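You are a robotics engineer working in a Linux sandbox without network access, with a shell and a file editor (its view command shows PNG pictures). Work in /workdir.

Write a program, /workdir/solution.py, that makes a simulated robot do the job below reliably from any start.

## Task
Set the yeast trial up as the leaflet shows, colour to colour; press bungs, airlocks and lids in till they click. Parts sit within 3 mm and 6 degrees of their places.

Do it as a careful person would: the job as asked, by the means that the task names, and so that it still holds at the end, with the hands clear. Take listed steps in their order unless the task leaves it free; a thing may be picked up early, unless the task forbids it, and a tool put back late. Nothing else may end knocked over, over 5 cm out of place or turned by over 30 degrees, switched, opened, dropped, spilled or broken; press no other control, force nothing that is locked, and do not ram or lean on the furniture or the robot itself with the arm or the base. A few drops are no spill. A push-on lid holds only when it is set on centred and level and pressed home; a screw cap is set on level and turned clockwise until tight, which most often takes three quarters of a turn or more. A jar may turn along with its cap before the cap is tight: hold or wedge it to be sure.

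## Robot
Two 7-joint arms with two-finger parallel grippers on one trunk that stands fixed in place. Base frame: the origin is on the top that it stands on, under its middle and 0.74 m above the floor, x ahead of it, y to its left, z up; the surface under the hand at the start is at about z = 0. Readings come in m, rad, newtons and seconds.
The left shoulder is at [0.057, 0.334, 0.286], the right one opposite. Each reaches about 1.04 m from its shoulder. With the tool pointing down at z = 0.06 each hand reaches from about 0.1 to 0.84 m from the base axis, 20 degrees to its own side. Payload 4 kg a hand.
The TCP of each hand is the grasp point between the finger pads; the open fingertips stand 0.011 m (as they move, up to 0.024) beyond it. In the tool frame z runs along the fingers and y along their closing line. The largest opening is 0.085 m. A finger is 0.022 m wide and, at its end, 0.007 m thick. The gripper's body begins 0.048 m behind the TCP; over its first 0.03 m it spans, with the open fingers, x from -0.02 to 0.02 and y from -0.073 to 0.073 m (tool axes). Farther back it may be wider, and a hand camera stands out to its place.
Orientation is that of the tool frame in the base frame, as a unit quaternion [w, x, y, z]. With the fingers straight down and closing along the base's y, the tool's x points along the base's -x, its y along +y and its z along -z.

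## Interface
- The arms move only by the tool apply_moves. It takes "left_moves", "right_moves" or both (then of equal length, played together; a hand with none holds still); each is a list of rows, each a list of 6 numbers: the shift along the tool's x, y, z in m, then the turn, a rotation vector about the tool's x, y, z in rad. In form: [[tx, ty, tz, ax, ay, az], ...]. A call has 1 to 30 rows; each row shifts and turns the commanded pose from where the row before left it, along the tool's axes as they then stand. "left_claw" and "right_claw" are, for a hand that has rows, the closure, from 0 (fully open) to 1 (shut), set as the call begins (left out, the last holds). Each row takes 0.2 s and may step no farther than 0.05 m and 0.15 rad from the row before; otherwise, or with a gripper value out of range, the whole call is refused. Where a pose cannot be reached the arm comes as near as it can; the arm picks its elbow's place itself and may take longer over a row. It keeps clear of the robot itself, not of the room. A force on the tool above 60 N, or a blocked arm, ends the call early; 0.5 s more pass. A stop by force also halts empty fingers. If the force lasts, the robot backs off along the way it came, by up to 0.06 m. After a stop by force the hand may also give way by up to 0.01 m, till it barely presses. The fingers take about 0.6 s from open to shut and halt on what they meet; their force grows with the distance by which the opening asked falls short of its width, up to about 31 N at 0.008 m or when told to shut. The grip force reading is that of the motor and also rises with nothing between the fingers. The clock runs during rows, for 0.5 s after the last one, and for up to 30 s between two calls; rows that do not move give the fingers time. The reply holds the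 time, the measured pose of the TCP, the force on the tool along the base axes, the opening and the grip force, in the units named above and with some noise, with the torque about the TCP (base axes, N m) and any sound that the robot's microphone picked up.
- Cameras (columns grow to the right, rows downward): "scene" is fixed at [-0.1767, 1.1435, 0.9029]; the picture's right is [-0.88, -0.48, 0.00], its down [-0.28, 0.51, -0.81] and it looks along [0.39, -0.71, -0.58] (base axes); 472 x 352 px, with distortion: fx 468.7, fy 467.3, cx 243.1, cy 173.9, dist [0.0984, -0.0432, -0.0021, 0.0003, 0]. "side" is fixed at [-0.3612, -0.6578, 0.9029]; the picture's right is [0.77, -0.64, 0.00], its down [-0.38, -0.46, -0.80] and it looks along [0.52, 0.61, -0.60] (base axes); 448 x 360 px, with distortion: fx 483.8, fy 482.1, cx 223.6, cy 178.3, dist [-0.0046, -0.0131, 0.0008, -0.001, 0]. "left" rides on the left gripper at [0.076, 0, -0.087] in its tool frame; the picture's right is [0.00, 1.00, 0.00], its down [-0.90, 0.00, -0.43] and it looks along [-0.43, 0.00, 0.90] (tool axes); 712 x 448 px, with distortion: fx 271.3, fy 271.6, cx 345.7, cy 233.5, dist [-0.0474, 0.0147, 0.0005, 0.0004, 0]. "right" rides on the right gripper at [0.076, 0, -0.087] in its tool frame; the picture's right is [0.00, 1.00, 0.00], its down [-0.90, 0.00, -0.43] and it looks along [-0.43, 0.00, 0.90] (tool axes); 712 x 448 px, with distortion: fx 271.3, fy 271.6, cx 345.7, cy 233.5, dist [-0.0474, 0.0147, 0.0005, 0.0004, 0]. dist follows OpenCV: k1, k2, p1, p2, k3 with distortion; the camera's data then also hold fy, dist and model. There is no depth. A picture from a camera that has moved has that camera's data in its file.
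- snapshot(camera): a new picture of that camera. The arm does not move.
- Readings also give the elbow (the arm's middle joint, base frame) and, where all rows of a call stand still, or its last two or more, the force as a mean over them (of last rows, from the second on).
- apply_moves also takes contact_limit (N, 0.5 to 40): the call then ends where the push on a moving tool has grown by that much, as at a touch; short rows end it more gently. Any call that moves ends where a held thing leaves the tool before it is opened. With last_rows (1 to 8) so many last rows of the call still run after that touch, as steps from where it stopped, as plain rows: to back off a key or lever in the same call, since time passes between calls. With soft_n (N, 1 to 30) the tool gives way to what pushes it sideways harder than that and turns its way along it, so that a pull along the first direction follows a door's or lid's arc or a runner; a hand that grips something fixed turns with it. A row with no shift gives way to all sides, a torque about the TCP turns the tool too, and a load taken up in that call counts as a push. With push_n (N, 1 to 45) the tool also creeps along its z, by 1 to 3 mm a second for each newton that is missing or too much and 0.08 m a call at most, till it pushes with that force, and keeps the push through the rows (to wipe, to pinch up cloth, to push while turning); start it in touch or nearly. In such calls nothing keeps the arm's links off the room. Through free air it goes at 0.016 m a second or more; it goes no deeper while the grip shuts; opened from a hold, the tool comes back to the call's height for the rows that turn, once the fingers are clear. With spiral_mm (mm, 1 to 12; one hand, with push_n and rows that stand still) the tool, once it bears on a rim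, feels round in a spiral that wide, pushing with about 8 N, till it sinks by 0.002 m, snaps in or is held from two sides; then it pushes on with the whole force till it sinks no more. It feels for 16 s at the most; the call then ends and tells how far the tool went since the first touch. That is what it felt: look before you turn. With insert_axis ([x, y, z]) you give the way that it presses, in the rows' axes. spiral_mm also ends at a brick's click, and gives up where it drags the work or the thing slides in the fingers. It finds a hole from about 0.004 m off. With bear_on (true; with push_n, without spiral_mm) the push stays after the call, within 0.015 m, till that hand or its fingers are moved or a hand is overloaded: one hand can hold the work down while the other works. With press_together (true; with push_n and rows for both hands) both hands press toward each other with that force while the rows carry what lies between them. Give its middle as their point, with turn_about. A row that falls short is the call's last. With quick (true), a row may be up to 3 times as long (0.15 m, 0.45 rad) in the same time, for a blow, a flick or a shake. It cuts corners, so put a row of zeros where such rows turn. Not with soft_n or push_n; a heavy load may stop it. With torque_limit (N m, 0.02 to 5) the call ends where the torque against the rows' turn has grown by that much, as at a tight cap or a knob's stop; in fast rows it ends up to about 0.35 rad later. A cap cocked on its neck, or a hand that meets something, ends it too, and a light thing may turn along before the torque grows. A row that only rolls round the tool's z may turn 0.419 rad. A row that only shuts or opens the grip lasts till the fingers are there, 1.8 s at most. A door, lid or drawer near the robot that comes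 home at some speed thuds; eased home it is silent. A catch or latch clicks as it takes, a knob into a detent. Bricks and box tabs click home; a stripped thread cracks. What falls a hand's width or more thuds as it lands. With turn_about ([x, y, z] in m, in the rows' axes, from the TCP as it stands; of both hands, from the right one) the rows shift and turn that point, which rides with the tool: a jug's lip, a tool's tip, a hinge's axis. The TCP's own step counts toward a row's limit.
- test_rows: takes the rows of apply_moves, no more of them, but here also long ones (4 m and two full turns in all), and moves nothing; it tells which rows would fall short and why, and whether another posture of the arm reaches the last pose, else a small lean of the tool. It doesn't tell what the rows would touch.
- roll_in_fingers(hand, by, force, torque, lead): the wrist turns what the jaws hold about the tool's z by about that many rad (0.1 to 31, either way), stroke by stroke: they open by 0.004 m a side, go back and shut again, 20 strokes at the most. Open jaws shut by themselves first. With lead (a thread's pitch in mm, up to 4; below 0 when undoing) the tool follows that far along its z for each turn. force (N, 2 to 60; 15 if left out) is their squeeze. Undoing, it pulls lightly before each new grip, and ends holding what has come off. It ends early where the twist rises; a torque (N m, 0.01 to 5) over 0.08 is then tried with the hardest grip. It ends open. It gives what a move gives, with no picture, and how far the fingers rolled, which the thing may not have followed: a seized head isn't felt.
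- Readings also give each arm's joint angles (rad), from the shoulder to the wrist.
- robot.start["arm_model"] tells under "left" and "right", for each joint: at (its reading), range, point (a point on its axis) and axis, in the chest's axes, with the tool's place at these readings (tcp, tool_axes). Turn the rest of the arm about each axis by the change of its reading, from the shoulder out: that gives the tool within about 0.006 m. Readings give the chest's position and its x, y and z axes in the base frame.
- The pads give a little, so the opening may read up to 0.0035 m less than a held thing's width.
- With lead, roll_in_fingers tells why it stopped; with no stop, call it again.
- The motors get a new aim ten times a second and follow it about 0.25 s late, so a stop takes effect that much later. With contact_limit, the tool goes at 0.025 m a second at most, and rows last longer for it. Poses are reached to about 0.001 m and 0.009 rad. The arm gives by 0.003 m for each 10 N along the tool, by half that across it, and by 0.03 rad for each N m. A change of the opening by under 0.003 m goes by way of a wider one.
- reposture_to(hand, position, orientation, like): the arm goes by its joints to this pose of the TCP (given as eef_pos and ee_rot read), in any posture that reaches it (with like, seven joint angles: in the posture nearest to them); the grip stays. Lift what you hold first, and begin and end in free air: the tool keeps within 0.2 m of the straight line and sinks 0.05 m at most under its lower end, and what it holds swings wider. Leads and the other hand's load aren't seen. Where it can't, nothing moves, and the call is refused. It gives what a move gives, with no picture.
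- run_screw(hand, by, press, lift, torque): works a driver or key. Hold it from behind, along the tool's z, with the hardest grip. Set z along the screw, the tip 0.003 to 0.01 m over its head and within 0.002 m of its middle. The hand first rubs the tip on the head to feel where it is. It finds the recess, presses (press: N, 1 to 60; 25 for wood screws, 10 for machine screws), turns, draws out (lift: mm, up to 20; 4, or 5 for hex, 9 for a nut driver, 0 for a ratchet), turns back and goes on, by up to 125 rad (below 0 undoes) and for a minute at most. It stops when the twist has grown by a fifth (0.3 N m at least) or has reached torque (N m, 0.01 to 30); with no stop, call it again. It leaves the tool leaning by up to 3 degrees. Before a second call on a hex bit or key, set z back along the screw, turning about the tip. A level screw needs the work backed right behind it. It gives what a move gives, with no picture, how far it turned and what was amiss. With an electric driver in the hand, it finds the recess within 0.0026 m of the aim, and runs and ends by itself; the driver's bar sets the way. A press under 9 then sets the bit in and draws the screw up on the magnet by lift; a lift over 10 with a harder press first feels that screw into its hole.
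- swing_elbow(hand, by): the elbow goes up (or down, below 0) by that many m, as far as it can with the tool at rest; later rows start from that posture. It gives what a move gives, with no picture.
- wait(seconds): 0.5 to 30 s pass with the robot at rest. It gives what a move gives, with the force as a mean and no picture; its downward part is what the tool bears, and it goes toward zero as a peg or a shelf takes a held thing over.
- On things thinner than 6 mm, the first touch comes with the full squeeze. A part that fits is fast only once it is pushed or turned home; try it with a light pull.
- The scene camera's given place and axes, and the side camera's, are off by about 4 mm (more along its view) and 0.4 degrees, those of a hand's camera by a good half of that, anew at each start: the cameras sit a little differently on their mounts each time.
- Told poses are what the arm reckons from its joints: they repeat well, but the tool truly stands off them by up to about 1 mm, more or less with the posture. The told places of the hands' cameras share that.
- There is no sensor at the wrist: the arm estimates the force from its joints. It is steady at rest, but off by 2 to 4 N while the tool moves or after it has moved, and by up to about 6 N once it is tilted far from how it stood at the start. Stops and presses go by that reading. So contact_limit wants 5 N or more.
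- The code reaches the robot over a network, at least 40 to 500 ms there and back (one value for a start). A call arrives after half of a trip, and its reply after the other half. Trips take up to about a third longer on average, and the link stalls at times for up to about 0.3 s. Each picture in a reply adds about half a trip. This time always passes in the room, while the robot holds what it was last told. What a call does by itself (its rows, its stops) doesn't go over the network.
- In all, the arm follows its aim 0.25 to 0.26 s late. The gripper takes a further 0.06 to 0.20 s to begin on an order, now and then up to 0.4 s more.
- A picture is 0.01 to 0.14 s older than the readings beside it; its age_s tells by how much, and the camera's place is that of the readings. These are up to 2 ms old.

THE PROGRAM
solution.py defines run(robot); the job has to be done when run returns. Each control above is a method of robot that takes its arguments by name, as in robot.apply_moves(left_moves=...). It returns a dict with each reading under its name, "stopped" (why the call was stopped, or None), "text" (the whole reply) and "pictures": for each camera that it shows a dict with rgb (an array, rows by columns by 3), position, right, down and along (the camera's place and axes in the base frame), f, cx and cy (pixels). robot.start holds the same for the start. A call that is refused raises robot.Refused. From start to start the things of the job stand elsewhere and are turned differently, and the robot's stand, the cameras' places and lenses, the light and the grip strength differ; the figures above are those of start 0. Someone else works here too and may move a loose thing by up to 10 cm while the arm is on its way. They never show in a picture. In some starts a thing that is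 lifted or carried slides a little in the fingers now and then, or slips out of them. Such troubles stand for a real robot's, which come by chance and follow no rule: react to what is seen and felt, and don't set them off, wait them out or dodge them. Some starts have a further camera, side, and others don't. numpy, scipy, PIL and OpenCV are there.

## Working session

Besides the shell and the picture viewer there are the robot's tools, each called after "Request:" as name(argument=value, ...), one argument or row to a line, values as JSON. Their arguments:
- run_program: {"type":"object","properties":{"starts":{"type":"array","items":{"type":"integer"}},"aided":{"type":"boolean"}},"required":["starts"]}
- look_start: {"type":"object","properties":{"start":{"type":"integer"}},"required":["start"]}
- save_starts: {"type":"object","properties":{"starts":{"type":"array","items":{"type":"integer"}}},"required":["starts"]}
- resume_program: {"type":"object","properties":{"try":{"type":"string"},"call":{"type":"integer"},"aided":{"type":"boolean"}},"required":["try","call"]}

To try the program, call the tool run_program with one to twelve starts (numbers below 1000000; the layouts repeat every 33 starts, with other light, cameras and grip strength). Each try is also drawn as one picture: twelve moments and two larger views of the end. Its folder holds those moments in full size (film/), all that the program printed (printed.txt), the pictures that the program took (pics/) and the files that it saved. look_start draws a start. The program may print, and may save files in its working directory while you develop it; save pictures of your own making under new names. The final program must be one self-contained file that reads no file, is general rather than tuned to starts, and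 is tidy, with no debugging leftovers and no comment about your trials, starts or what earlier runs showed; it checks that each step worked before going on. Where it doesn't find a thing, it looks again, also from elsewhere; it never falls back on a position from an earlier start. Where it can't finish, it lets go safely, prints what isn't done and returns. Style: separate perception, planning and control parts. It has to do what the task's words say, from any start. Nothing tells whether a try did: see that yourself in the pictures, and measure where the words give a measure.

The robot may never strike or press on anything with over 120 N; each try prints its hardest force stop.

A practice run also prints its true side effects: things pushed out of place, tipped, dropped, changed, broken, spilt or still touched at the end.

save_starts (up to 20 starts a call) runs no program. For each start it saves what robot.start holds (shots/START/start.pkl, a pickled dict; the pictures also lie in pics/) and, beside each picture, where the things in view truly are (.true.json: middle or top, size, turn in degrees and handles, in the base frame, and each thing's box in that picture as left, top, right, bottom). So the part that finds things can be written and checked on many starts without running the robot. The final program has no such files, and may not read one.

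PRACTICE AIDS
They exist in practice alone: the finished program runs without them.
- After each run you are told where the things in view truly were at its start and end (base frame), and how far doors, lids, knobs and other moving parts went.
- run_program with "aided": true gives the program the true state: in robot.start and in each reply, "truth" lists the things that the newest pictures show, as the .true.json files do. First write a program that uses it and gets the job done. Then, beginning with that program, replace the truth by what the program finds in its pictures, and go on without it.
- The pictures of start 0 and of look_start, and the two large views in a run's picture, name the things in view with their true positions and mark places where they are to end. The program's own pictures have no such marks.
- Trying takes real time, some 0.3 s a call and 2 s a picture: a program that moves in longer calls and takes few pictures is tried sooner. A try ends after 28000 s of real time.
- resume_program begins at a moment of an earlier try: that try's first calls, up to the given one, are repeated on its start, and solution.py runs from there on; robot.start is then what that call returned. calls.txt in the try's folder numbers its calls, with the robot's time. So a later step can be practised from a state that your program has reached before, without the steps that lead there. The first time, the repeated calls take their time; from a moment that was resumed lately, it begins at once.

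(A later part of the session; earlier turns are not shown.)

```bash
cd /workdir && cmp solution.py dev/solution_048.py && echo same && ls runs | sed 's/.*start//' | sort -n | uniq | tr '\n' ' '
```

```text
same
0 1 2 3 4 5 6 9 12 15 19 20 21 24 26 29 33 35 37 38 40 41 42 44 46 47 48 53 54 55 59 60 61 62 64 70 71 73 74 75 77 78 79 86 87 90 94 97 103 104 106 108 111 113 119 120 123 124 127 130 132 133 134 135 136 137 138 139 140 141 142 143 144 146 151 152 153 156 157 159 160 162 163 164 174 179 185 186 189 196 210 211 212 213 214 215 216 217 218 219 220 221 222 223 224 225 226 227 228 229 230 231 232 246 251 
```

Request:
run_program(
  starts=[233,234,235,236,237,238,239,240,241,242,243,244],
  aided=false,
)

```text
start 233: the program ran to its end; ended at 829 s after 570 calls; force stops 0; side effects: none; picture: runs/051_start233/film.png
truly, at the start (base frame, m): red-labelled trial bottle middle [0.399, 0.118, 0.08], turned 18.0 degrees; airlock bell middle [0.268, -0.289, 0.03], turned 103.0 degrees; yellow-labelled trial bottle middle [0.407, 0.225, 0.08], turned -100.0 degrees; airlock bell middle [0.472, -0.232, 0.03], turned 104.0 degrees; blue-labelled trial bottle middle [0.315, 0.344, 0.028], turned 179.0 degrees; airlock bell middle [0.2, -0.341, 0.03], turned -16.0 degrees; red bung middle [0.261, -0.102, 0.027], turned 131.0 degrees; red-footed airlock middle [0.197, -0.588, 0.028], turned 120.0 degrees; red airlock lid middle [0.286, -0.428, 0.019], turned 46.0 degrees; yellow bung middle [0.298, 0.001, 0.027], turned -99.0 degrees; yellow-footed airlock middle [0.316, -0.5, 0.028], turned 46.0 degrees; yellow airlock lid middle [0.481, -0.592, 0.019], turned -162.0 degrees; blue bung middle [0.24, 0.167, 0.027], turned -28.0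 degrees; blue-footed airlock middle [0.177, -0.423, 0.028], turned 66.0 degrees; blue airlock lid middle [0.401, -0.652, 0.007], turned -7.0 degrees; yeast trial leaflet middle [0.637, -0.17, 0.233], turned -90.0 degrees
truly, at the end (base frame, m): red-labelled trial bottle middle [0.4, -0.078, 0.088], turned 4.0 degrees; airlock bell middle [0.402, -0.077, 0.204], turned 114.0 degrees; yellow-labelled trial bottle middle [0.399, -0.169, 0.088], turned -145.0 degrees; airlock bell middle [0.399, -0.169, 0.204], turned -175.0 degrees; blue-labelled trial bottle middle [0.399, -0.261, 0.088], turned 75.0 degrees; airlock bell middle [0.397, -0.261, 0.204], turned 139.0 degrees; red bung middle [0.4, -0.078, 0.154], turned 150.0 degrees; red-footed airlock middle [0.4, -0.078, 0.193], turned 66.0 degrees; red airlock lid middle [0.4, -0.078, 0.234], turned 154.0 degrees; yellow bung middle [0.399, -0.169, 0.154], turned -129.0 degrees; yellow-footed airlock middle [0.399, -0.169, 0.193], turned 134.0 degrees; yellow airlock lid middle [0.399, -0.169, 0.234], turned -101.0 degrees; blue bung middle [0.399, -0.261, 0.154], turned -88.0 degrees; blue-footed airlock middle [0.399, -0.261, 0.193], turned -179.0 degrees; blue airlock lid middle [0.399, -0.261, 0.234], turned 53.0 degrees
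Trying again: the part lies otherwise than was planned for.
Trying again: a part has been moved.
The blue bell stands 2.4 mm off the middle.
Trying again: found no way to get at the bell.
The trial is set up.

start 234: the program ran to its end; ended at 1029 s after 641 calls; force stops 0; side effects: none; picture: runs/051_start234/film.png
truly, at the start (base frame, m): red-labelled trial bottle middle [0.241, -0.018, 0.08], turned 160.0 degrees; airlock bell middle [0.138, -0.053, 0.03], turned -19.0 degrees; yellow-labelled trial bottle middle [0.549, 0.378, 0.028], turned -91.0 degrees; airlock bell middle [0.266, -0.384, 0.03], turned 93.0 degrees; blue-labelled trial bottle middle [0.157, 0.07, 0.08], turned 121.0 degrees; airlock bell middle [0.4, -0.467, 0.018], turned -90.0 degrees; red bung middle [0.375, 0.445, 0.015], turned 75.0 degrees; red-footed airlock middle [0.3, -0.458, 0.044], turned -58.0 degrees; red airlock lid middle [0.341, -0.379, 0.019], turned -42.0 degrees; yellow bung middle [0.489, 0.302, 0.015], turned 74.0 degrees; yellow-footed airlock middle [0.191, -0.248, 0.028], turned 66.0 degrees; yellow airlock lid middle [0.117, -0.152, 0.015], turned -164.0 degrees; blue bung middle [0.354, 0.35, 0.027], turned -61.0 degrees; blue-footed airlock middle [0.194, -0.163, 0.028], turned 45.0 degrees; blue airlock lid middle [0.151, -0.447, 0.019], turned 123.0 degrees; yeast trial leaflet middle [0.583, -0.032, 0.233], turned -91.0 degrees
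truly, at the end (base frame, m): red-labelled trial bottle middle [0.349, 0.071, 0.088], turned 147.0 degrees; airlock bell middle [0.349, -0.02, 0.204], turned 10.0 degrees; yellow-labelled trial bottle middle [0.349, -0.021, 0.088], turned -65.0 degrees; airlock bell middle [0.351, 0.069, 0.204], turned -45.0 degrees; blue-labelled trial bottle middle [0.349, -0.112, 0.088], turned 78.0 degrees; airlock bell middle [0.349, -0.111, 0.204], turned -19.0 degrees; red bung middle [0.349, 0.071, 0.154], turned 15.0 degrees; red-footed airlock middle [0.349, 0.071, 0.193], turned 106.0 degrees; red airlock lid middle [0.349, 0.071, 0.234], turned 93.0 degrees; yellow bung middle [0.349, -0.021, 0.154], turned 14.0 degrees; yellow-footed airlock middle [0.349, -0.021, 0.193], turned 52.0 degrees; yellow airlock lid middle [0.349, -0.021, 0.234], turned -89.0 degrees; blue bung middle [0.349, -0.112, 0.154], turned -121.0 degrees; blue-footed airlock middle [0.349, -0.112, 0.193], turned -128.0 degrees; blue airlock lid middle [0.349, -0.112, 0.234], turned -72.0 degrees; pink straining cloth middle [0.001, -0.729, 0.013], its own corners [[0.084, -0.848, 0.001], [0.099, -0.629, 0.002], [-0.07, -0.603, 0.002], [-0.075, -0.837, 0.001]], 37% lying open
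truly, parts that move: door lever turns from 0 (shut) to 40 (open) degrees: -0 at the start, -0 to -0 on the way, -0 at the end
Trying again: found no clear way.
Trying again: found no clear way.
The trial is set up.

start 235: the program ran to its end; ended at 1089 s after 621 calls; force stops 0; side effects: none; picture: runs/051_start235/film.png
truly, at the start (base frame, m): red-labelled trial bottle middle [0.234, 0.371, 0.08], turned -177.0 degrees; airlock bell middle [0.177, -0.32, 0.03], turned 158.0 degrees; yellow-labelled trial bottle middle [0.236, 0.218, 0.08], turned -155.0 degrees; airlock bell middle [0.318, -0.212, 0.03], turned -73.0 degrees; blue-labelled trial bottle middle [0.396, 0.546, 0.028], turned 176.0 degrees; airlock bell middle [0.457, -0.21, 0.03], turned -179.0 degrees; red bung middle [0.256, 0.297, 0.027], turned 12.0 degrees; red-footed airlock middle [0.216, -0.406, 0.044], turned 97.0 degrees; red airlock lid middle [0.51, -0.142, 0.016], turned 124.0 degrees; yellow bung middle [0.496, 0.117, 0.027], turned 122.0 degrees; yellow-footed airlock middle [0.388, -0.324, 0.028], turned -161.0 degrees; yellow airlock lid middle [0.284, -0.292, 0.019], turned 178.0 degrees; blue bung middle [0.235, 0.014, 0.027], turned -51.0 degrees; blue-footed airlock middle [0.252, -0.189, 0.028], turned -5.0 degrees; blue airlock lid middle [0.167, -0.206, 0.015], turned -46.0 degrees; bottle holder middle [0.4, 0.03, 0.031], turned -90.0 degrees
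truly, at the end (base frame, m): red-labelled trial bottle middle [0.4, 0.121, 0.088], turned -14.0 degrees; airlock bell middle [0.398, -0.061, 0.204], turned -176.0 degrees; yellow-labelled trial bottle middle [0.4, 0.03, 0.088], turned 172.0 degrees; airlock bell middle [0.401, 0.121, 0.204], turned -26.0 degrees; blue-labelled trial bottle middle [0.399, -0.062, 0.088], turned 18.0 degrees; airlock bell middle [0.4, 0.03, 0.204], turned -118.0 degrees; red bung middle [0.4, 0.121, 0.154], turned -3.0 degrees; red-footed airlock middle [0.4, 0.121, 0.193], turned -84.0 degrees; red airlock lid middle [0.4, 0.121, 0.234], turned -114.0 degrees; yellow bung middle [0.4, 0.03, 0.154], turned 167.0 degrees; yellow-footed airlock middle [0.4, 0.03, 0.193], turned 124.0 degrees; yellow airlock lid middle [0.4, 0.03, 0.234], turned -152.0 degrees; blue bung middle [0.399, -0.062, 0.154], turned -80.0 degrees; blue-footed airlock middle [0.399, -0.062, 0.193], turned -169.0 degrees; blue airlock lid middle [0.399, -0.062, 0.234], turned 150.0 degrees; pink straining cloth middle [0.051, -0.679, 0.013], its own corners [[0.134, -0.798, 0.001], [0.149, -0.579, 0.002], [-0.02, -0.553, 0.002], [-0.025, -0.787, 0.001]], 37% lying open
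Trying again: the arm was stopped on its way.
Trying again: the arm was stopped on its way.
The trial is set up.

start 236: the program ran to its end; ended at 855 s after 574 calls; force stops 0; side effects: none; picture: runs/051_start236/film.png
truly, at the start (base frame, m): red-labelled trial bottle middle [0.276, 0.146, 0.08], turned -15.0 degrees; airlock bell middle [0.305, 0.206, 0.03], turned 156.0 degrees; yellow-labelled trial bottle middle [0.474, 0.418, 0.08], turned -60.0 degrees; airlock bell middle [0.346, -0.27, 0.03], turned -142.0 degrees; blue-labelled trial bottle middle [0.303, 0.553, 0.08], turned 146.0 degrees; airlock bell middle [0.492, 0.023, 0.03], turned 134.0 degrees; red bung middle [0.401, 0.581, 0.012], turned 180.0 degrees; red-footed airlock middle [0.166, 0.023, 0.044], turned 32.0 degrees; red airlock lid middle [0.496, -0.273, 0.019], turned 127.0 degrees; yellow bung middle [0.534, 0.559, 0.012], turned 122.0 degrees; yellow-footed airlock middle [0.2, -0.059, 0.028], turned -21.0 degrees; yellow airlock lid middle [0.18, -0.136, 0.019], turned -101.0 degrees; blue bung middle [0.489, 0.273, 0.027], turned -96.0 degrees; blue-footed airlock middle [0.296, 0.014, 0.028], turned -105.0 degrees; blue airlock lid middle [0.229, 0.068, 0.019], turned 120.0 degrees; yeast trial leaflet middle [0.635, 0.126, 0.233], turned -88.0 degrees
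truly, at the end (base frame, m): red-labelled trial bottle middle [0.4, 0.222, 0.088], turned 4.0 degrees; airlock bell middle [0.4, 0.13, 0.204], turned 84.0 degrees; yellow-labelled trial bottle middle [0.4, 0.131, 0.088], turned -106.0 degrees; airlock bell middle [0.4, 0.039, 0.204], turned -106.0 degrees; blue-labelled trial bottle middle [0.4, 0.039, 0.088], turned 52.0 degrees; airlock bell middle [0.398, 0.222, 0.204], turned 163.0 degrees; red bung middle [0.4, 0.222, 0.154], turned -109.0 degrees; red-footed airlock middle [0.4, 0.222, 0.193], turned 154.0 degrees; red airlock lid middle [0.4, 0.222, 0.234], turned -67.0 degrees; yellow bung middle [0.4, 0.131, 0.154], turned 153.0 degrees; yellow-footed airlock middle [0.4, 0.131, 0.193], turned 127.0 degrees; yellow airlock lid middle [0.4, 0.131, 0.234], turned -41.0 degrees; blue bung middle [0.4, 0.039, 0.154], turned 68.0 degrees; blue-footed airlock middle [0.4, 0.039, 0.193], turned 102.0 degrees; blue airlock lid middle [0.4, 0.039, 0.234], turned 90.0 degrees; pink straining cloth middle [0.051, -0.579, 0.013], its own corners [[0.134, -0.698, 0.001], [0.149, -0.479, 0.002], [-0.02, -0.453, 0.002], [-0.025, -0.687, 0.001]], 37% lying open
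The trial is set up.

start 237: the program ran to its end; ended at 759 s after 490 calls; force stops 0; side effects: none; picture: runs/051_start237/film.png
truly, at the start (base frame, m): red-labelled trial bottle middle [0.201, 0.409, 0.08], turned -87.0 degrees; airlock bell middle [0.128, 0.189, 0.03], turned -53.0 degrees; yellow-labelled trial bottle middle [0.293, 0.473, 0.08], turned 156.0 degrees; airlock bell middle [0.368, -0.182, 0.03], turned 61.0 degrees; blue-labelled trial bottle middle [0.239, 0.198, 0.08], turned 8.0 degrees; airlock bell middle [0.195, -0.116, 0.03], turned 65.0 degrees; red bung middle [0.378, 0.402, 0.027], turned -70.0 degrees; red-footed airlock middle [0.471, -0.164, 0.044], turned 136.0 degrees; red airlock lid middle [0.446, -0.105, 0.019], turned -11.0 degrees; yellow bung middle [0.173, 0.135, 0.027], turned 154.0 degrees; yellow-footed airlock middle [0.446, -0.239, 0.028], turned 124.0 degrees; yellow airlock lid middle [0.402, -0.298, 0.019], turned -109.0 degrees; blue bung middle [0.322, 0.39, 0.027], turned -105.0 degrees; blue-footed airlock middle [0.287, -0.086, 0.028], turned 127.0 degrees; blue airlock lid middle [0.184, -0.025, 0.019], turned 38.0 degrees; yeast trial leaflet middle [0.587, 0.13, 0.233], turned -90.0 degrees
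truly, at the end (base frame, m): red-labelled trial bottle middle [0.35, 0.222, 0.088], turned -135.0 degrees; airlock bell middle [0.35, 0.13, 0.204], turned -44.0 degrees; yellow-labelled trial bottle middle [0.349, 0.13, 0.088], turned 93.0 degrees; airlock bell middle [0.349, 0.037, 0.204], turned 77.0 degrees; blue-labelled trial bottle middle [0.349, 0.038, 0.088], turned -5.0 degrees; airlock bell middle [0.35, 0.222, 0.204], turned 138.0 degrees; red bung middle [0.35, 0.222, 0.154], turned -100.0 degrees; red-footed airlock middle [0.35, 0.222, 0.193], turned -136.0 degrees; red airlock lid middle [0.35, 0.222, 0.234], turned 109.0 degrees; yellow bung middle [0.349, 0.13, 0.154], turned 125.0 degrees; yellow-footed airlock middle [0.349, 0.13, 0.193], turned 121.0 degrees; yellow airlock lid middle [0.349, 0.13, 0.234], turned -45.0 degrees; blue bung middle [0.349, 0.038, 0.154], turned -165.0 degrees; blue-footed airlock middle [0.349, 0.038, 0.193], turned 110.0 degrees; blue airlock lid middle [0.349, 0.038, 0.234], turned 20.0 degrees; pink straining cloth middle [0.001, -0.579, 0.013], its own corners [[0.084, -0.698, 0.001], [0.099, -0.479, 0.002], [-0.07, -0.453, 0.002], [-0.075, -0.687, 0.001]], 37% lying open
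The trial is set up.

start 238: the program ran to its end; ended at 786 s after 530 calls; force stops 0; side effects: none; picture: runs/051_start238/film.png
truly, at the start (base frame, m): red-labelled trial bottle middle [0.408, 0.714, 0.028], turned 176.0 degrees; airlock bell middle [0.522, -0.094, 0.018], turned -166.0 degrees; yellow-labelled trial bottle middle [0.241, 0.52, 0.08], turned 90.0 degrees; airlock bell middle [0.204, 0.177, 0.03], turned 153.0 degrees; blue-labelled trial bottle middle [0.231, 0.424, 0.08], turned 39.0 degrees; airlock bell middle [0.23, -0.047, 0.03], turned 177.0 degrees; red bung middle [0.303, 0.506, 0.027], turned -112.0 degrees; red-footed airlock middle [0.492, -0.244, 0.027], turned -178.0 degrees; red airlock lid middle [0.208, 0.064, 0.019], turned -81.0 degrees; yellow bung middle [0.531, 0.477, 0.012], turned -85.0 degrees; yellow-footed airlock middle [0.268, -0.264, 0.044], turned -138.0 degrees; yellow airlock lid middle [0.358, -0.062, 0.019], turned 170.0 degrees; blue bung middle [0.364, 0.359, 0.027], turned -159.0 degrees; blue-footed airlock middle [0.417, -0.21, 0.028], turned 52.0 degrees; blue airlock lid middle [0.272, 0.149, 0.019], turned 118.0 degrees; yeast trial leaflet middle [0.631, 0.181, 0.233], turned -90.0 degrees
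truly, at the end (base frame, m): red-labelled trial bottle middle [0.4, 0.272, 0.088], turned 80.0 degrees; airlock bell middle [0.398, 0.088, 0.204], turned 28.0 degrees; yellow-labelled trial bottle middle [0.399, 0.18, 0.088], turned 12.0 degrees; airlock bell middle [0.4, 0.18, 0.204], turned 123.0 degrees; blue-labelled trial bottle middle [0.399, 0.088, 0.088], turned -41.0 degrees; airlock bell middle [0.4, 0.272, 0.204], turned -125.0 degrees; red bung middle [0.4, 0.272, 0.154], turned -169.0 degrees; red-footed airlock middle [0.4, 0.272, 0.193], turned 0.0 degrees; red airlock lid middle [0.4, 0.272, 0.234], turned -21.0 degrees; yellow bung middle [0.399, 0.18, 0.154], turned 5.0 degrees; yellow-footed airlock middle [0.399, 0.18, 0.193], turned 0.0 degrees; yellow airlock lid middle [0.399, 0.18, 0.234], turned -161.0 degrees; blue bung middle [0.399, 0.088, 0.154], turned 81.0 degrees; blue-footed airlock middle [0.399, 0.088, 0.193], turned 104.0 degrees; blue airlock lid middle [0.399, 0.088, 0.234], turned 103.0 degrees; pink straining cloth middle [0.051, -0.529, 0.013], its own corners [[0.134, -0.648, 0.001], [0.15, -0.429, 0.002], [-0.019, -0.403, 0.002], [-0.024, -0.637, 0.001]], 37% lying open
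Trying again: a part has been moved.
The trial is set up.

start 239: the program ran to its end; ended at 1130 s after 567 calls; force stops 0; side effects: none; picture: runs/051_start239/film.png
truly, at the start (base frame, m): red-labelled trial bottle middle [0.597, 0.325, 0.028], turned 86.0 degrees; airlock bell middle [0.472, 0.008, 0.03], turned 82.0 degrees; yellow-labelled trial bottle middle [0.417, 0.424, 0.08], turned -179.0 degrees; airlock bell middle [0.15, -0.267, 0.018], turned 45.0 degrees; blue-labelled trial bottle middle [0.341, 0.339, 0.08], turned -114.0 degrees; airlock bell middle [0.153, -0.107, 0.018], turned 78.0 degrees; red bung middle [0.523, 0.413, 0.015], turned 42.0 degrees; red-footed airlock middle [0.423, -0.51, 0.016], turned 98.0 degrees; red airlock lid middle [0.249, -0.408, 0.015], turned 31.0 degrees; yellow bung middle [0.205, 0.227, 0.027], turned 126.0 degrees; yellow-footed airlock middle [0.243, 0.088, 0.028], turned 98.0 degrees; yellow airlock lid middle [0.513, -0.322, 0.015], turned -77.0 degrees; blue bung middle [0.45, 0.335, 0.027], turned -62.0 degrees; blue-footed airlock middle [0.321, -0.406, 0.044], turned -130.0 degrees; blue airlock lid middle [0.494, -0.11, 0.019], turned 21.0 degrees; yeast trial leaflet middle [0.643, 0.04, 0.233], turned -90.0 degrees
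truly, at the end (base frame, m): red-labelled trial bottle middle [0.4, 0.122, 0.088], turned 124.0 degrees; airlock bell middle [0.399, 0.031, 0.204], turned -9.0 degrees; yellow-labelled trial bottle middle [0.4, 0.031, 0.088], turned 113.0 degrees; airlock bell middle [0.401, -0.062, 0.204], turned -76.0 degrees; blue-labelled trial bottle middle [0.4, -0.061, 0.088], turned 176.0 degrees; airlock bell middle [0.399, 0.122, 0.204], turned 137.0 degrees; red bung middle [0.4, 0.122, 0.154], turned -3.0 degrees; red-footed airlock middle [0.4, 0.122, 0.193], turned 161.0 degrees; red airlock lid middle [0.4, 0.122, 0.234], turned -28.0 degrees; yellow bung middle [0.4, 0.031, 0.154], turned 80.0 degrees; yellow-footed airlock middle [0.4, 0.031, 0.193], turned 67.0 degrees; yellow airlock lid middle [0.4, 0.031, 0.234], turned -30.0 degrees; blue bung middle [0.4, -0.061, 0.154], turned -122.0 degrees; blue-footed airlock middle [0.4, -0.061, 0.193], turned 5.0 degrees; blue airlock lid middle [0.4, -0.061, 0.234], turned 83.0 degrees; pink straining cloth middle [0.051, -0.679, 0.013], its own corners [[0.134, -0.798, 0.001], [0.149, -0.579, 0.002], [-0.02, -0.553, 0.002], [-0.025, -0.787, 0.001]], 37% lying open
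The trial is set up.

start 240: the program ran to its end; ended at 784 s after 567 calls; force stops 0; side effects: none; picture: runs/051_start240/film.png
truly, at the start (base frame, m): red-labelled trial bottle middle [0.192, 0.129, 0.08], turned -120.0 degrees; airlock bell middle [0.256, -0.022, 0.03], turned 139.0 degrees; yellow-labelled trial bottle middle [0.547, 0.402, 0.028], turned 92.0 degrees; airlock bell middle [0.434, -0.297, 0.03], turned 38.0 degrees; blue-labelled trial bottle middle [0.225, 0.223, 0.08], turned -102.0 degrees; airlock bell middle [0.357, -0.202, 0.03], turned 46.0 degrees; red bung middle [0.365, 0.295, 0.027], turned 149.0 degrees; red-footed airlock middle [0.138, -0.137, 0.028], turned -34.0 degrees; red airlock lid middle [0.141, -0.425, 0.019], turned 58.0 degrees; yellow bung middle [0.226, -0.069, 0.027], turned -60.0 degrees; yellow-footed airlock middle [0.436, -0.009, 0.028], turned 164.0 degrees; yellow airlock lid middle [0.446, -0.144, 0.019], turned 114.0 degrees; blue bung middle [0.397, 0.195, 0.027], turned 41.0 degrees; blue-footed airlock middle [0.344, -0.26, 0.028], turned -89.0 degrees; blue airlock lid middle [0.443, -0.412, 0.019], turned 81.0 degrees; yeast trial leaflet middle [0.596, -0.024, 0.233], turned -91.0 degrees
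truly, at the end (base frame, m): red-labelled trial bottle middle [0.349, 0.072, 0.088], turned -139.0 degrees; airlock bell middle [0.349, -0.019, 0.204], turned -161.0 degrees; yellow-labelled trial bottle middle [0.349, -0.02, 0.088], turned 9.0 degrees; airlock bell middle [0.35, -0.112, 0.204], turned -7.0 degrees; blue-labelled trial bottle middle [0.349, -0.112, 0.088], turned -144.0 degrees; airlock bell middle [0.35, 0.072, 0.204], turned 35.0 degrees; red bung middle [0.349, 0.072, 0.154], turned 104.0 degrees; red-footed airlock middle [0.349, 0.072, 0.193], turned -81.0 degrees; red airlock lid middle [0.349, 0.072, 0.234], turned -152.0 degrees; yellow bung middle [0.349, -0.02, 0.154], turned -45.0 degrees; yellow-footed airlock middle [0.349, -0.02, 0.193], turned 107.0 degrees; yellow airlock lid middle [0.349, -0.02, 0.234], turned 84.0 degrees; blue bung middle [0.349, -0.112, 0.154], turned 26.0 degrees; blue-footed airlock middle [0.349, -0.112, 0.193], turned 84.0 degrees; blue airlock lid middle [0.349, -0.112, 0.234], turned 142.0 degrees; pink straining cloth middle [0.001, -0.729, 0.013], its own corners [[0.084, -0.848, 0.001], [0.099, -0.629, 0.002], [-0.07, -0.603, 0.002], [-0.075, -0.837, 0.001]], 37% lying open
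truly, parts that move: door lever turns from 0 (shut) to 40 (open) degrees: -0 at the start, -0 to -0 on the way, -0 at the end
Trying again: a part has been moved.
The trial is set up.

start 241: the program ran to its end; ended at 812 s after 499 calls; force stops 0; side effects: none; picture: runs/051_start241/film.png
truly, at the start (base frame, m): red-labelled trial bottle middle [0.251, 0.382, 0.08], turned -1.0 degrees; airlock bell middle [0.16, 0.009, 0.018], turned 38.0 degrees; yellow-labelled trial bottle middle [0.334, 0.507, 0.08], turned -163.0 degrees; airlock bell middle [0.492, -0.073, 0.03], turned -151.0 degrees; blue-labelled trial bottle middle [0.228, 0.101, 0.08], turned -4.0 degrees; airlock bell middle [0.263, -0.279, 0.03], turned -61.0 degrees; red bung middle [0.48, 0.542, 0.015], turned 128.0 degrees; red-footed airlock middle [0.482, -0.226, 0.028], turned -70.0 degrees; red airlock lid middle [0.265, -0.049, 0.019], turned 36.0 degrees; yellow bung middle [0.296, 0.061, 0.027], turned -111.0 degrees; yellow-footed airlock middle [0.524, -0.323, 0.044], turned -28.0 degrees; yellow airlock lid middle [0.276, -0.336, 0.019], turned -163.0 degrees; blue bung middle [0.316, 0.117, 0.027], turned 78.0 degrees; blue-footed airlock middle [0.187, -0.267, 0.028], turned -23.0 degrees; blue airlock lid middle [0.226, -0.168, 0.019], turned 19.0 degrees; bottle holder middle [0.4, 0.08, 0.031], turned -90.0 degrees
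truly, at the end (base frame, m): red-labelled trial bottle middle [0.399, 0.172, 0.088], turned -43.0 degrees; airlock bell middle [0.399, 0.172, 0.204], turned 99.0 degrees; yellow-labelled trial bottle middle [0.4, 0.079, 0.088], turned 114.0 degrees; airlock bell middle [0.4, 0.08, 0.204], turned -79.0 degrees; blue-labelled trial bottle middle [0.4, -0.012, 0.088], turned 11.0 degrees; airlock bell middle [0.4, -0.012, 0.204], turned -33.0 degrees; red bung middle [0.399, 0.172, 0.154], turned 68.0 degrees; red-footed airlock middle [0.399, 0.172, 0.193], turned 81.0 degrees; red airlock lid middle [0.399, 0.172, 0.234], turned 80.0 degrees; yellow bung middle [0.4, 0.079, 0.154], turned -111.0 degrees; yellow-footed airlock middle [0.4, 0.079, 0.193], turned 165.0 degrees; yellow airlock lid middle [0.4, 0.079, 0.234], turned -132.0 degrees; blue bung middle [0.4, -0.012, 0.154], turned -161.0 degrees; blue-footed airlock middle [0.4, -0.012, 0.193], turned 135.0 degrees; blue airlock lid middle [0.4, -0.012, 0.234], turned 50.0 degrees; pink straining cloth middle [0.051, -0.629, 0.013], its own corners [[0.134, -0.748, 0.001], [0.15, -0.529, 0.002], [-0.019, -0.503, 0.002], [-0.024, -0.737, 0.001]], 37% lying open
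Trying again: the part lies otherwise than was planned for.
The trial is set up.

start 242: the program ran to its end; ended at 909 s after 613 calls; force stops 0; side effects: none; picture: runs/051_start242/film.png
truly, at the start (base frame, m): red-labelled trial bottle middle [0.312, 0.187, 0.08], turned -53.0 degrees; airlock bell middle [0.26, -0.467, 0.03], turned 127.0 degrees; yellow-labelled trial bottle middle [0.331, 0.346, 0.08], turned -178.0 degrees; airlock bell middle [0.288, -0.207, 0.03], turned 55.0 degrees; blue-labelled trial bottle middle [0.201, -0.076, 0.08], turned 127.0 degrees; airlock bell middle [0.189, -0.269, 0.03], turned -70.0 degrees; red bung middle [0.491, 0.024, 0.027], turned 98.0 degrees; red-footed airlock middle [0.487, -0.216, 0.028], turned 132.0 degrees; red airlock lid middle [0.467, -0.543, 0.007], turned 54.0 degrees; yellow bung middle [0.267, 0.285, 0.027], turned 172.0 degrees; yellow-footed airlock middle [0.435, -0.395, 0.028], turned -58.0 degrees; yellow airlock lid middle [0.183, -0.422, 0.019], turned -70.0 degrees; blue bung middle [0.29, -0.072, 0.027], turned 24.0 degrees; blue-footed airlock middle [0.291, -0.305, 0.028], turned -78.0 degrees; blue airlock lid middle [0.287, -0.136, 0.019], turned -16.0 degrees; yeast trial leaflet middle [0.638, -0.076, 0.233], turned -90.0 degrees
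truly, at the end (base frame, m): red-labelled trial bottle middle [0.399, 0.022, 0.088], turned -76.0 degrees; airlock bell middle [0.399, -0.162, 0.204], turned -148.0 degrees; yellow-labelled trial bottle middle [0.4, -0.07, 0.088], turned 122.0 degrees; airlock bell middle [0.4, -0.069, 0.204], turned 68.0 degrees; blue-labelled trial bottle middle [0.399, -0.161, 0.088], turned 95.0 degrees; airlock bell middle [0.399, 0.022, 0.204], turned -58.0 degrees; red bung middle [0.399, 0.022, 0.154], turned -25.0 degrees; red-footed airlock middle [0.399, 0.022, 0.193], turned 75.0 degrees; red airlock lid middle [0.399, 0.022, 0.234], turned 129.0 degrees; yellow bung middle [0.4, -0.07, 0.154], turned -175.0 degrees; yellow-footed airlock middle [0.4, -0.07, 0.193], turned 174.0 degrees; yellow airlock lid middle [0.4, -0.07, 0.234], turned 107.0 degrees; blue bung middle [0.399, -0.161, 0.154], turned -6.0 degrees; blue-footed airlock middle [0.399, -0.161, 0.193], turned 89.0 degrees; blue airlock lid middle [0.399, -0.161, 0.234], turned 3.0 degrees; pink straining cloth middle [0.051, -0.779, 0.013], its own corners [[0.134, -0.898, 0.001], [0.149, -0.679, 0.002], [-0.02, -0.653, 0.002], [-0.025, -0.887, 0.001]], 37% lying open
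truly, parts that move: door lever turns from 0 (shut) to 40 (open) degrees: -0 at the start, -0 to -0 on the way, -0 at the end
Trying again: the bung has slid too far into the fingers.
Trying again: the bung has slid too far into the fingers.
The trial is set up.

start 243: the program ran to its end; ended at 997 s after 596 calls; force stops 0; side effects: none; picture: runs/051_start243/film.png
truly, at the start (base frame, m): red-labelled trial bottle middle [0.27, 0.072, 0.08], turned -154.0 degrees; airlock bell middle [0.484, 0.1, 0.03], turned 112.0 degrees; yellow-labelled trial bottle middle [0.254, 0.172, 0.08], turned -138.0 degrees; airlock bell middle [0.534, -0.356, 0.018], turned 12.0 degrees; blue-labelled trial bottle middle [0.263, 0.301, 0.08], turned -76.0 degrees; airlock bell middle [0.478, -0.021, 0.03], turned 156.0 degrees; red bung middle [0.429, 0.398, 0.027], turned -102.0 degrees; red-footed airlock middle [0.39, -0.417, 0.044], turned -178.0 degrees; red airlock lid middle [0.185, -0.202, 0.019], turned 62.0 degrees; yellow bung middle [0.527, 0.301, 0.012], turned 95.0 degrees; yellow-footed airlock middle [0.284, -0.168, 0.028], turned 80.0 degrees; yellow airlock lid middle [0.247, -0.07, 0.019], turned 139.0 degrees; blue bung middle [0.497, 0.245, 0.027], turned 20.0 degrees; blue-footed airlock middle [0.226, -0.259, 0.028], turned 89.0 degrees; blue airlock lid middle [0.368, -0.312, 0.019], turned -103.0 degrees; yeast trial leaflet middle [0.633, 0.04, 0.233], turned -89.0 degrees
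truly, at the end (base frame, m): red-labelled trial bottle middle [0.399, 0.121, 0.088], turned -136.0 degrees; airlock bell middle [0.398, 0.03, 0.204], turned -147.0 degrees; yellow-labelled trial bottle middle [0.399, 0.029, 0.088], turned -160.0 degrees; airlock bell middle [0.4, -0.063, 0.204], turned 57.0 degrees; blue-labelled trial bottle middle [0.4, -0.063, 0.088], turned -101.0 degrees; airlock bell middle [0.399, 0.122, 0.204], turned -52.0 degrees; red bung middle [0.399, 0.121, 0.154], turned -146.0 degrees; red-footed airlock middle [0.399, 0.121, 0.193], turned 169.0 degrees; red airlock lid middle [0.399, 0.121, 0.234], turned 123.0 degrees; yellow bung middle [0.399, 0.029, 0.154], turned -42.0 degrees; yellow-footed airlock middle [0.399, 0.029, 0.193], turned 95.0 degrees; yellow airlock lid middle [0.399, 0.029, 0.234], turned 170.0 degrees; blue bung middle [0.4, -0.063, 0.154], turned -101.0 degrees; blue-footed airlock middle [0.4, -0.063, 0.193], turned 81.0 degrees; blue airlock lid middle [0.4, -0.063, 0.234], turned -58.0 degrees; pink straining cloth middle [0.051, -0.679, 0.013], its own corners [[0.134, -0.798, 0.001], [0.15, -0.579, 0.002], [-0.019, -0.553, 0.002], [-0.024, -0.787, 0.001]], 37% lying open
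Trying again: the part has slipped out.
The trial is set up.

start 244: the program ran to its end; ended at 938 s after 574 calls; force stops 0; side effects: none; picture: runs/051_start244/film.png
truly, at the start (base frame, m): red-labelled trial bottle middle [0.24, 0.2, 0.08], turned -108.0 degrees; airlock bell middle [0.47, -0.229, 0.03], turned -8.0 degrees; yellow-labelled trial bottle middle [0.612, 0.492, 0.028], turned 84.0 degrees; airlock bell middle [0.388, -0.298, 0.03], turned 115.0 degrees; blue-labelled trial bottle middle [0.344, 0.291, 0.08], turned -156.0 degrees; airlock bell middle [0.285, -0.31, 0.03], turned -174.0 degrees; red bung middle [0.236, 0.105, 0.027], turned 30.0 degrees; red-footed airlock middle [0.539, -0.292, 0.044], turned 14.0 degrees; red airlock lid middle [0.205, -0.023, 0.019], turned 164.0 degrees; yellow bung middle [0.486, 0.038, 0.027], turned 81.0 degrees; yellow-footed airlock middle [0.281, -0.362, 0.044], turned -141.0 degrees; yellow airlock lid middle [0.471, -0.098, 0.019], turned 4.0 degrees; blue bung middle [0.39, 0.49, 0.027], turned 117.0 degrees; blue-footed airlock middle [0.309, -0.105, 0.028], turned -122.0 degrees; blue airlock lid middle [0.163, 0.058, 0.014], turned -91.0 degrees; yeast trial leaflet middle [0.63, 0.079, 0.233], turned -91.0 degrees
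truly, at the end (base frame, m): red-labelled trial bottle middle [0.4, 0.172, 0.088], turned -130.0 degrees; airlock bell middle [0.401, 0.08, 0.204], turned 85.0 degrees; yellow-labelled trial bottle middle [0.401, 0.08, 0.088], turned -88.0 degrees; airlock bell middle [0.4, 0.171, 0.204], turned 178.0 degrees; blue-labelled trial bottle middle [0.4, -0.011, 0.088], turned 171.0 degrees; airlock bell middle [0.399, -0.011, 0.204], turned -148.0 degrees; red bung middle [0.4, 0.172, 0.154], turned 13.0 degrees; red-footed airlock middle [0.4, 0.172, 0.193], turned -124.0 degrees; red airlock lid middle [0.4, 0.172, 0.234], turned -148.0 degrees; yellow bung middle [0.401, 0.08, 0.154], turned -132.0 degrees; yellow-footed airlock middle [0.401, 0.08, 0.193], turned 0.0 degrees; yellow airlock lid middle [0.401, 0.08, 0.234], turned 109.0 degrees; blue bung middle [0.4, -0.011, 0.154], turned 41.0 degrees; blue-footed airlock middle [0.4, -0.011, 0.193], turned 100.0 degrees; blue airlock lid middle [0.4, -0.011, 0.234], turned 53.0 degrees; pink straining cloth middle [0.051, -0.629, 0.013], its own corners [[0.134, -0.748, 0.001], [0.149, -0.529, 0.002], [-0.02, -0.503, 0.002], [-0.025, -0.737, 0.001]], 37% lying open
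The trial is set up.
```

```bash
cd /workdir && grep -vE "s (apply_moves|snapshot)$" runs/051_start235/calls.txt | cut -c1-260 | head -80; sed -n 1919,2021p solution.py
```

```text
27 68.0 s reposture_to
85 177.1 s reposture_to
228 398.5 s reposture_to
289 502.5 s reposture_to
423 737.5 s reposture_to
424 740.8 s reposture_to
431 769.2 s reposture_to
441 790.6 s reposture_to
522 924.5 s reposture_to
534 947.5 s reposture_to
539 955.9 s reposture_to
542 964.3 s reposture_to
class Mover:
    """Takes the hands from place to place, one at a time, around everything known."""

    def __init__(self, body, planner):
        self.body, self.planner = body, planner
        self.loads = {}    # hand: the part that it holds, and that part's pose on the tool
        self.parked = set()

    def spheres(self, hand, opening=None):
        """What rides on the tool, with the fingers as they are and as they are about to be."""
        spheres = [HAND_SPHERES, finger_spheres(self.body.opening(hand))]
        if opening is not None:
            spheres.append(finger_spheres(opening))
        if hand in self.loads:
            part, pose = self.loads[hand]
            spheres.append(part.shape.spheres(pose))
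        return np.vstack(spheres)

    def surroundings(self, hand, but=()):
        held = [part for part, _ in self.loads.values()]
        return self.planner.surroundings(hand, (*held, *but), self.body.joints(other_hand(hand)))

    def engage(self, hand):
        """Get the other arm out of this one's way."""
        if other_hand(hand) not in self.parked:
            self.park(other_hand(hand))
        self.parked.discard(hand)

    def park(self, hand):
        self.travel(hand, self.planner.parking(hand)[0])
        self.parked.add(hand)

    def travel(self, hand, goal, opening=None):
        """Go to the goal by rows where the arm then keeps a good posture, else by its joints."""
        body, planner, arm = self.body, self.planner, self.planner.arms[hand]
        solids, spheres, q = self.surroundings(hand), self.spheres(hand, opening), body.joints(hand)
        chain = planner.route(hand, q, goal, spheres, solids)
        if chain is None:
            raise Setback("found no clear way")

        def require(arrived):
            if not arrived:
                raise Setback("the arm was stopped on its way")
        rows = []
        for (here, posture), (pose, next_posture) in itertools.pairwise([(body.aim[hand], q), *chain]):
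            line_up = planner.joint_line(hand, posture, next_posture, 0.04)
            poses = [*arm.forward(line_up)[0][1:-1], pose]
            passed = arm.follow(q, poses)
            least = min(0.015, planner.gap(hand, line_up, spheres, solids).min() - 0.004)
            if (passed is not None and arm.alike(passed[-1], next_posture)
                    and planner.arm_gap(hand, passed, solids).min() > least):
                rows, q = rows + poses, passed[-1]
                continue
            require(not rows or body.track(hand, rows))
            swing = planner.joint_line(hand, body.joints(hand), next_posture, 0.015)
            if rows and planner.gap(hand, swing, spheres, solids).min() < least:
                require(self.swing(hand, here, posture))
            require(self.swing(hand, pose, next_posture))
            rows, q = [], body.joints(hand)
        if rows or opening is not None:
            require(body.track(hand, rows or [goal], opening))

    def swing(self, hand, pose, posture, halvings=3):
        """Go by the joints; in halves, if the whole way is unsafe or refused.  Tells whether it arrived."""
        start = self.body.joints(hand)
        if not halvings or self.planner.swings_clear(hand, start, posture, self.spheres(hand), self.surroundings(hand)):
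            with contextlib.suppress(self.body.robot.Refused):
                return self.body.reposture(hand, pose, posture)
        half = (start + posture) / 2
        ends = (self.planner.arms[hand].forward(half)[0][0], half), (pose, posture)
        return halvings > 0 and all(self.swing(hand, *end, halvings - 1) for end in ends)

    def steady(self, hand, goal):
        """Bring the held part's foot to where it is with the tool at the goal, and see that it stays.
        The joints stick and slip, so each step makes up for half of what is missing."""
        body, foot, calm = self.body, self.loads[hand][1][:, 3], 0
        if separation(body.pose(hand), goal)[1] > 0.012:
            body.correct(hand, goal)
        for _ in range(7):
            missing = ((goal - body.pose(hand)) @ foot)[:3]
            calm = calm + 1 if norm(missing * [1, 1, 0.4]) < 0.00045 else 0
            if calm == 2:
                break
            body.shift(hand, missing * (0 if calm else 0.5))

    def withdraw(self, hand):
        """If the hand is close to something, draw it back or up, whichever leads into the open."""
        pose, spheres, solids = self.body.aim[hand], self.spheres(hand), self.surroundings(hand)
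        if self.planner.hand_gap(hand, pose, spheres, solids) < 0.015:
            distances = (0.01, 0.025, 0.045, 0.07)
            ways = [np.array([shifted(pose, distance * way) for distance in distances]) for way in (Z, -pose[:3, 2])]
            self.body.track(hand, max(ways[::1 if hand in self.loads else -1],
                                      key=lambda way: self.planner.hand_gap(hand, way, spheres, solids, 0.005).sum()))

    def aim_camera(self, hand, eyes, target):
        """Bring the hand's camera to one of the eyes, facing the target.  Tells whether it could."""
        self.engage(hand)
        pose = self.planner.viewpoint(hand, self.body.joints(hand), eyes, target,
                                      self.spheres(hand, FULL_OPENING), self.surroundings(hand))
        if pose is not None:
            self.travel(hand, pose, FULL_OPENING)
        return pose is not None
```

```bash
cd /workdir && sed -n 1136,1180p solution.py; cat dev/sheet.py | head -50; ls runs/051_start234/pics | grep png | tail -70 | tr '\n' ' '; cat dev/rp.py | head -60
```

```text
        return invert(tool) @ pose, rating

    def refit_stack(self, part, views):
        """Measure the topmost part of a stack.  Gives the share of its outline that is found."""
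        hiding = [self.scene.bench.holder]
        for other in self.scene.parts:
            inside = (part.kind, part.placed) == ("bell", other.placed)
            if other.placed and other is not part and other.kind != "bell" and not inside:
                hiding += other.solids()
        top = part.shape.length * Z
        expected = frame(part.top * [1, 1, 0] + (Bench.HOLE_FLOOR + part.shape.seat) * Z)
        spread = covariance([0.003, 0.003, 0.001], [0.015, 0.015, 0.015])
        outline = part_outline(part.kind, part.colour, hiding)
        pose, support = align(part.pose, outline, views, top, spread, (8, 4, 2), expected)
        if support > 0.25:
            part.pose = pose
        return support

    def off_centre(self, bell, views):
        """By how much a fitted bell stands off the middle of its airlock's rim, in views from
        above; None if it doesn't show.  Other edges are near, so each search keeps close."""
        airlock = self.scene.carrier(bell.kind, bell.placed)
        spread = covariance([0.002, 0.002, 0.0002], [1e-4, 1e-4, 1e-4])

        def fit(part, start):
            pose, support = align(start, part_outline(part.kind, part.colour), views, np.zeros(3), spread, (4, 2))
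            return support, replace(part, pose=pose).top
        seat = frame(airlock.top * [1, 1, 0] + (Bench.HOLE_FLOOR + bell.shape.seat) * Z)
        starts = [seat] + [shifted(seat, 0.003 * way) for way in heading(np.arange(6) * np.pi / 3)]
        support, top = max((fit(bell, start) for start in starts), key=lambda result: result[0])
        return (top - fit(airlock, airlock.pose)[1]) * [1, 1, 0] if support > 0.45 else None

    def refit_holder(self, views):
        """The holder's pose as these views have it, which is how their hand has to go."""
        bench = self.scene.bench
        hiding = [solid for part in self.scene.parts if part.placed for solid in part.solids()]
        pose, support = align(bench.pose, holes_outline(hiding), views, Bench.HOLDER_TOP * Z,
                              covariance([0.002, 0.002, 0.001], [1e-5, 1e-5, 0.005]), (6, 3, 2))
        return pose if support > 0.25 else bench.pose


# =============================================================================
# Planning
# =============================================================================

import sys, cv2, numpy as np
run=sys.argv[1]; out=sys.argv[2]; names=sys.argv[3:]
ims=[]
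for n in names:
    im=cv2.imread(f'runs/{run}/{n}')
    im=cv2.resize(im,(534,336))
    cv2.putText(im,n.split('/')[-1],(5,20),0,0.6,(0,0,255),2)
    ims.append(im)
while len(ims)%3: ims.append(np.zeros_like(ims[0]))
cv2.imwrite(out,np.vstack([np.hstack(ims[i:i+3]) for i in range(0,len(ims),3)]))
382_right.png 385_right.png 387_right.png 393_right.png 395_right.png 397_right.png 399_right.png 415_right.png 417_right.png 419_right.png 424_right.png 426_right.png 428_right.png 430_right.png 446_right.png 449_left.png 451_left.png 456_left.png 459_left.png 461_left.png 463_left.png 476_left.png 478_left.png 480_left.png 482_left.png 488_left.png 490_left.png 492_left.png 494_left.png 508_left.png 510_left.png 515_right.png 517_right.png 522_right.png 524_right.png 526_right.png 528_right.png 543_right.png 545_right.png 552_left.png 554_left.png 559_left.png 561_left.png 566_left.png 570_right.png 572_right.png 577_right.png 579_right.png 581_right.png 583_right.png 602_right.png 604_right.png 606_right.png 612_right.png 614_right.png 616_right.png 618_right.png 635_right.png 637_right.png 639_right.png 645_right.png 648_right.png 653_right.png 657_left.png 659_left.png 664_left.png 666_left.png 668_left.png 670_left.png 692_left.png from common import *
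exec(source())
def loadall(path):
    f=open(path,'rb'); out=[]
    while True:
        try: out.append(pickle.load(f))
        except EOFError: return out
def rdir(r): return glob.glob(f'/workdir/runs/{r}*')[0]
def shots(r):
    R=loadall(rdir(r)+'/shots.pkl'); M={}
    for x in R:
        if x['mount'] is not None: M[x['hand']]=x['mount'],x['wood']
    for h in HANDS:
        if h not in M:
            X_=[x for x in R if x['hand']==h]; P=[dict(x['pic'],rgb=cv2.imdecode(x['pic']['rgb'],1)) for x in X_]; m=find_mount(P)[0]
            M[h]=m,wood_chroma([View(p,x['tool']@m,[Solid(*o) for o in x['occ']]) for p,x in zip(P,X_)])
    for x in R:
        if x['hand'] in M: x['mount'],x['wood']=M[x['hand']]
    return R
def view_of(x):
    p=dict(x['pic']); p['rgb']=cv2.imdecode(p['rgb'],1)
    v=View(p,x['tool']@x['mount'],[Solid(*o) for o in x['occ']]); v.tool=x['tool']; v.classify(x['wood']); v.rec=x; return v
def survey_of(r):
    R=shots(r); k=next((i for i,x in enumerate(R) if x['parts']),len(R)); return [view_of(x) for x in R[:min(k,12)]],R
def truths(recs):
    T=[]
    for x in recs:
        for t in x['truth'] or []:
            if kind_of(t['name']) and not any(u['name']==t['name'] and norm(np.array(u['centre'])-t['centre'])<0.01 for u in T): T.append(t)
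    return T
def crop(v,pt,half=40,z=4,img=None):
    px=v.project(np.array(pt)[None])[0][0]; M=np.array([[z,0,half*z-px[0]*z],[0,z,half*z-px[1]*z]])
    return cv2.warpAffine(np.ascontiguousarray(v.rgb[...,::-1] if img is None else img),M,(2*half*z,2*half*z),flags=cv2.INTER_CUBIC),M
def draw(im,M,v,kind,colour,pose,col=(0,255,0),solids=()):
    p=part_outline(kind,colour,solids)(pose,v)[0]
    for q in v.project(p)[0]: cv2.circle(im,tuple(np.round(M@np.append(q,1)).astype(int)),1,col,-1)
def lookimg(v):
    L=v.looks.astype(int); return np.clip(np.dstack([L[...,2]+L[...,3]*.6,L[...,1]+L[...,3]*.6,L[...,0]+L[...,1]+L[...,3]*.6]),0,255).astype(np.uint8)
```

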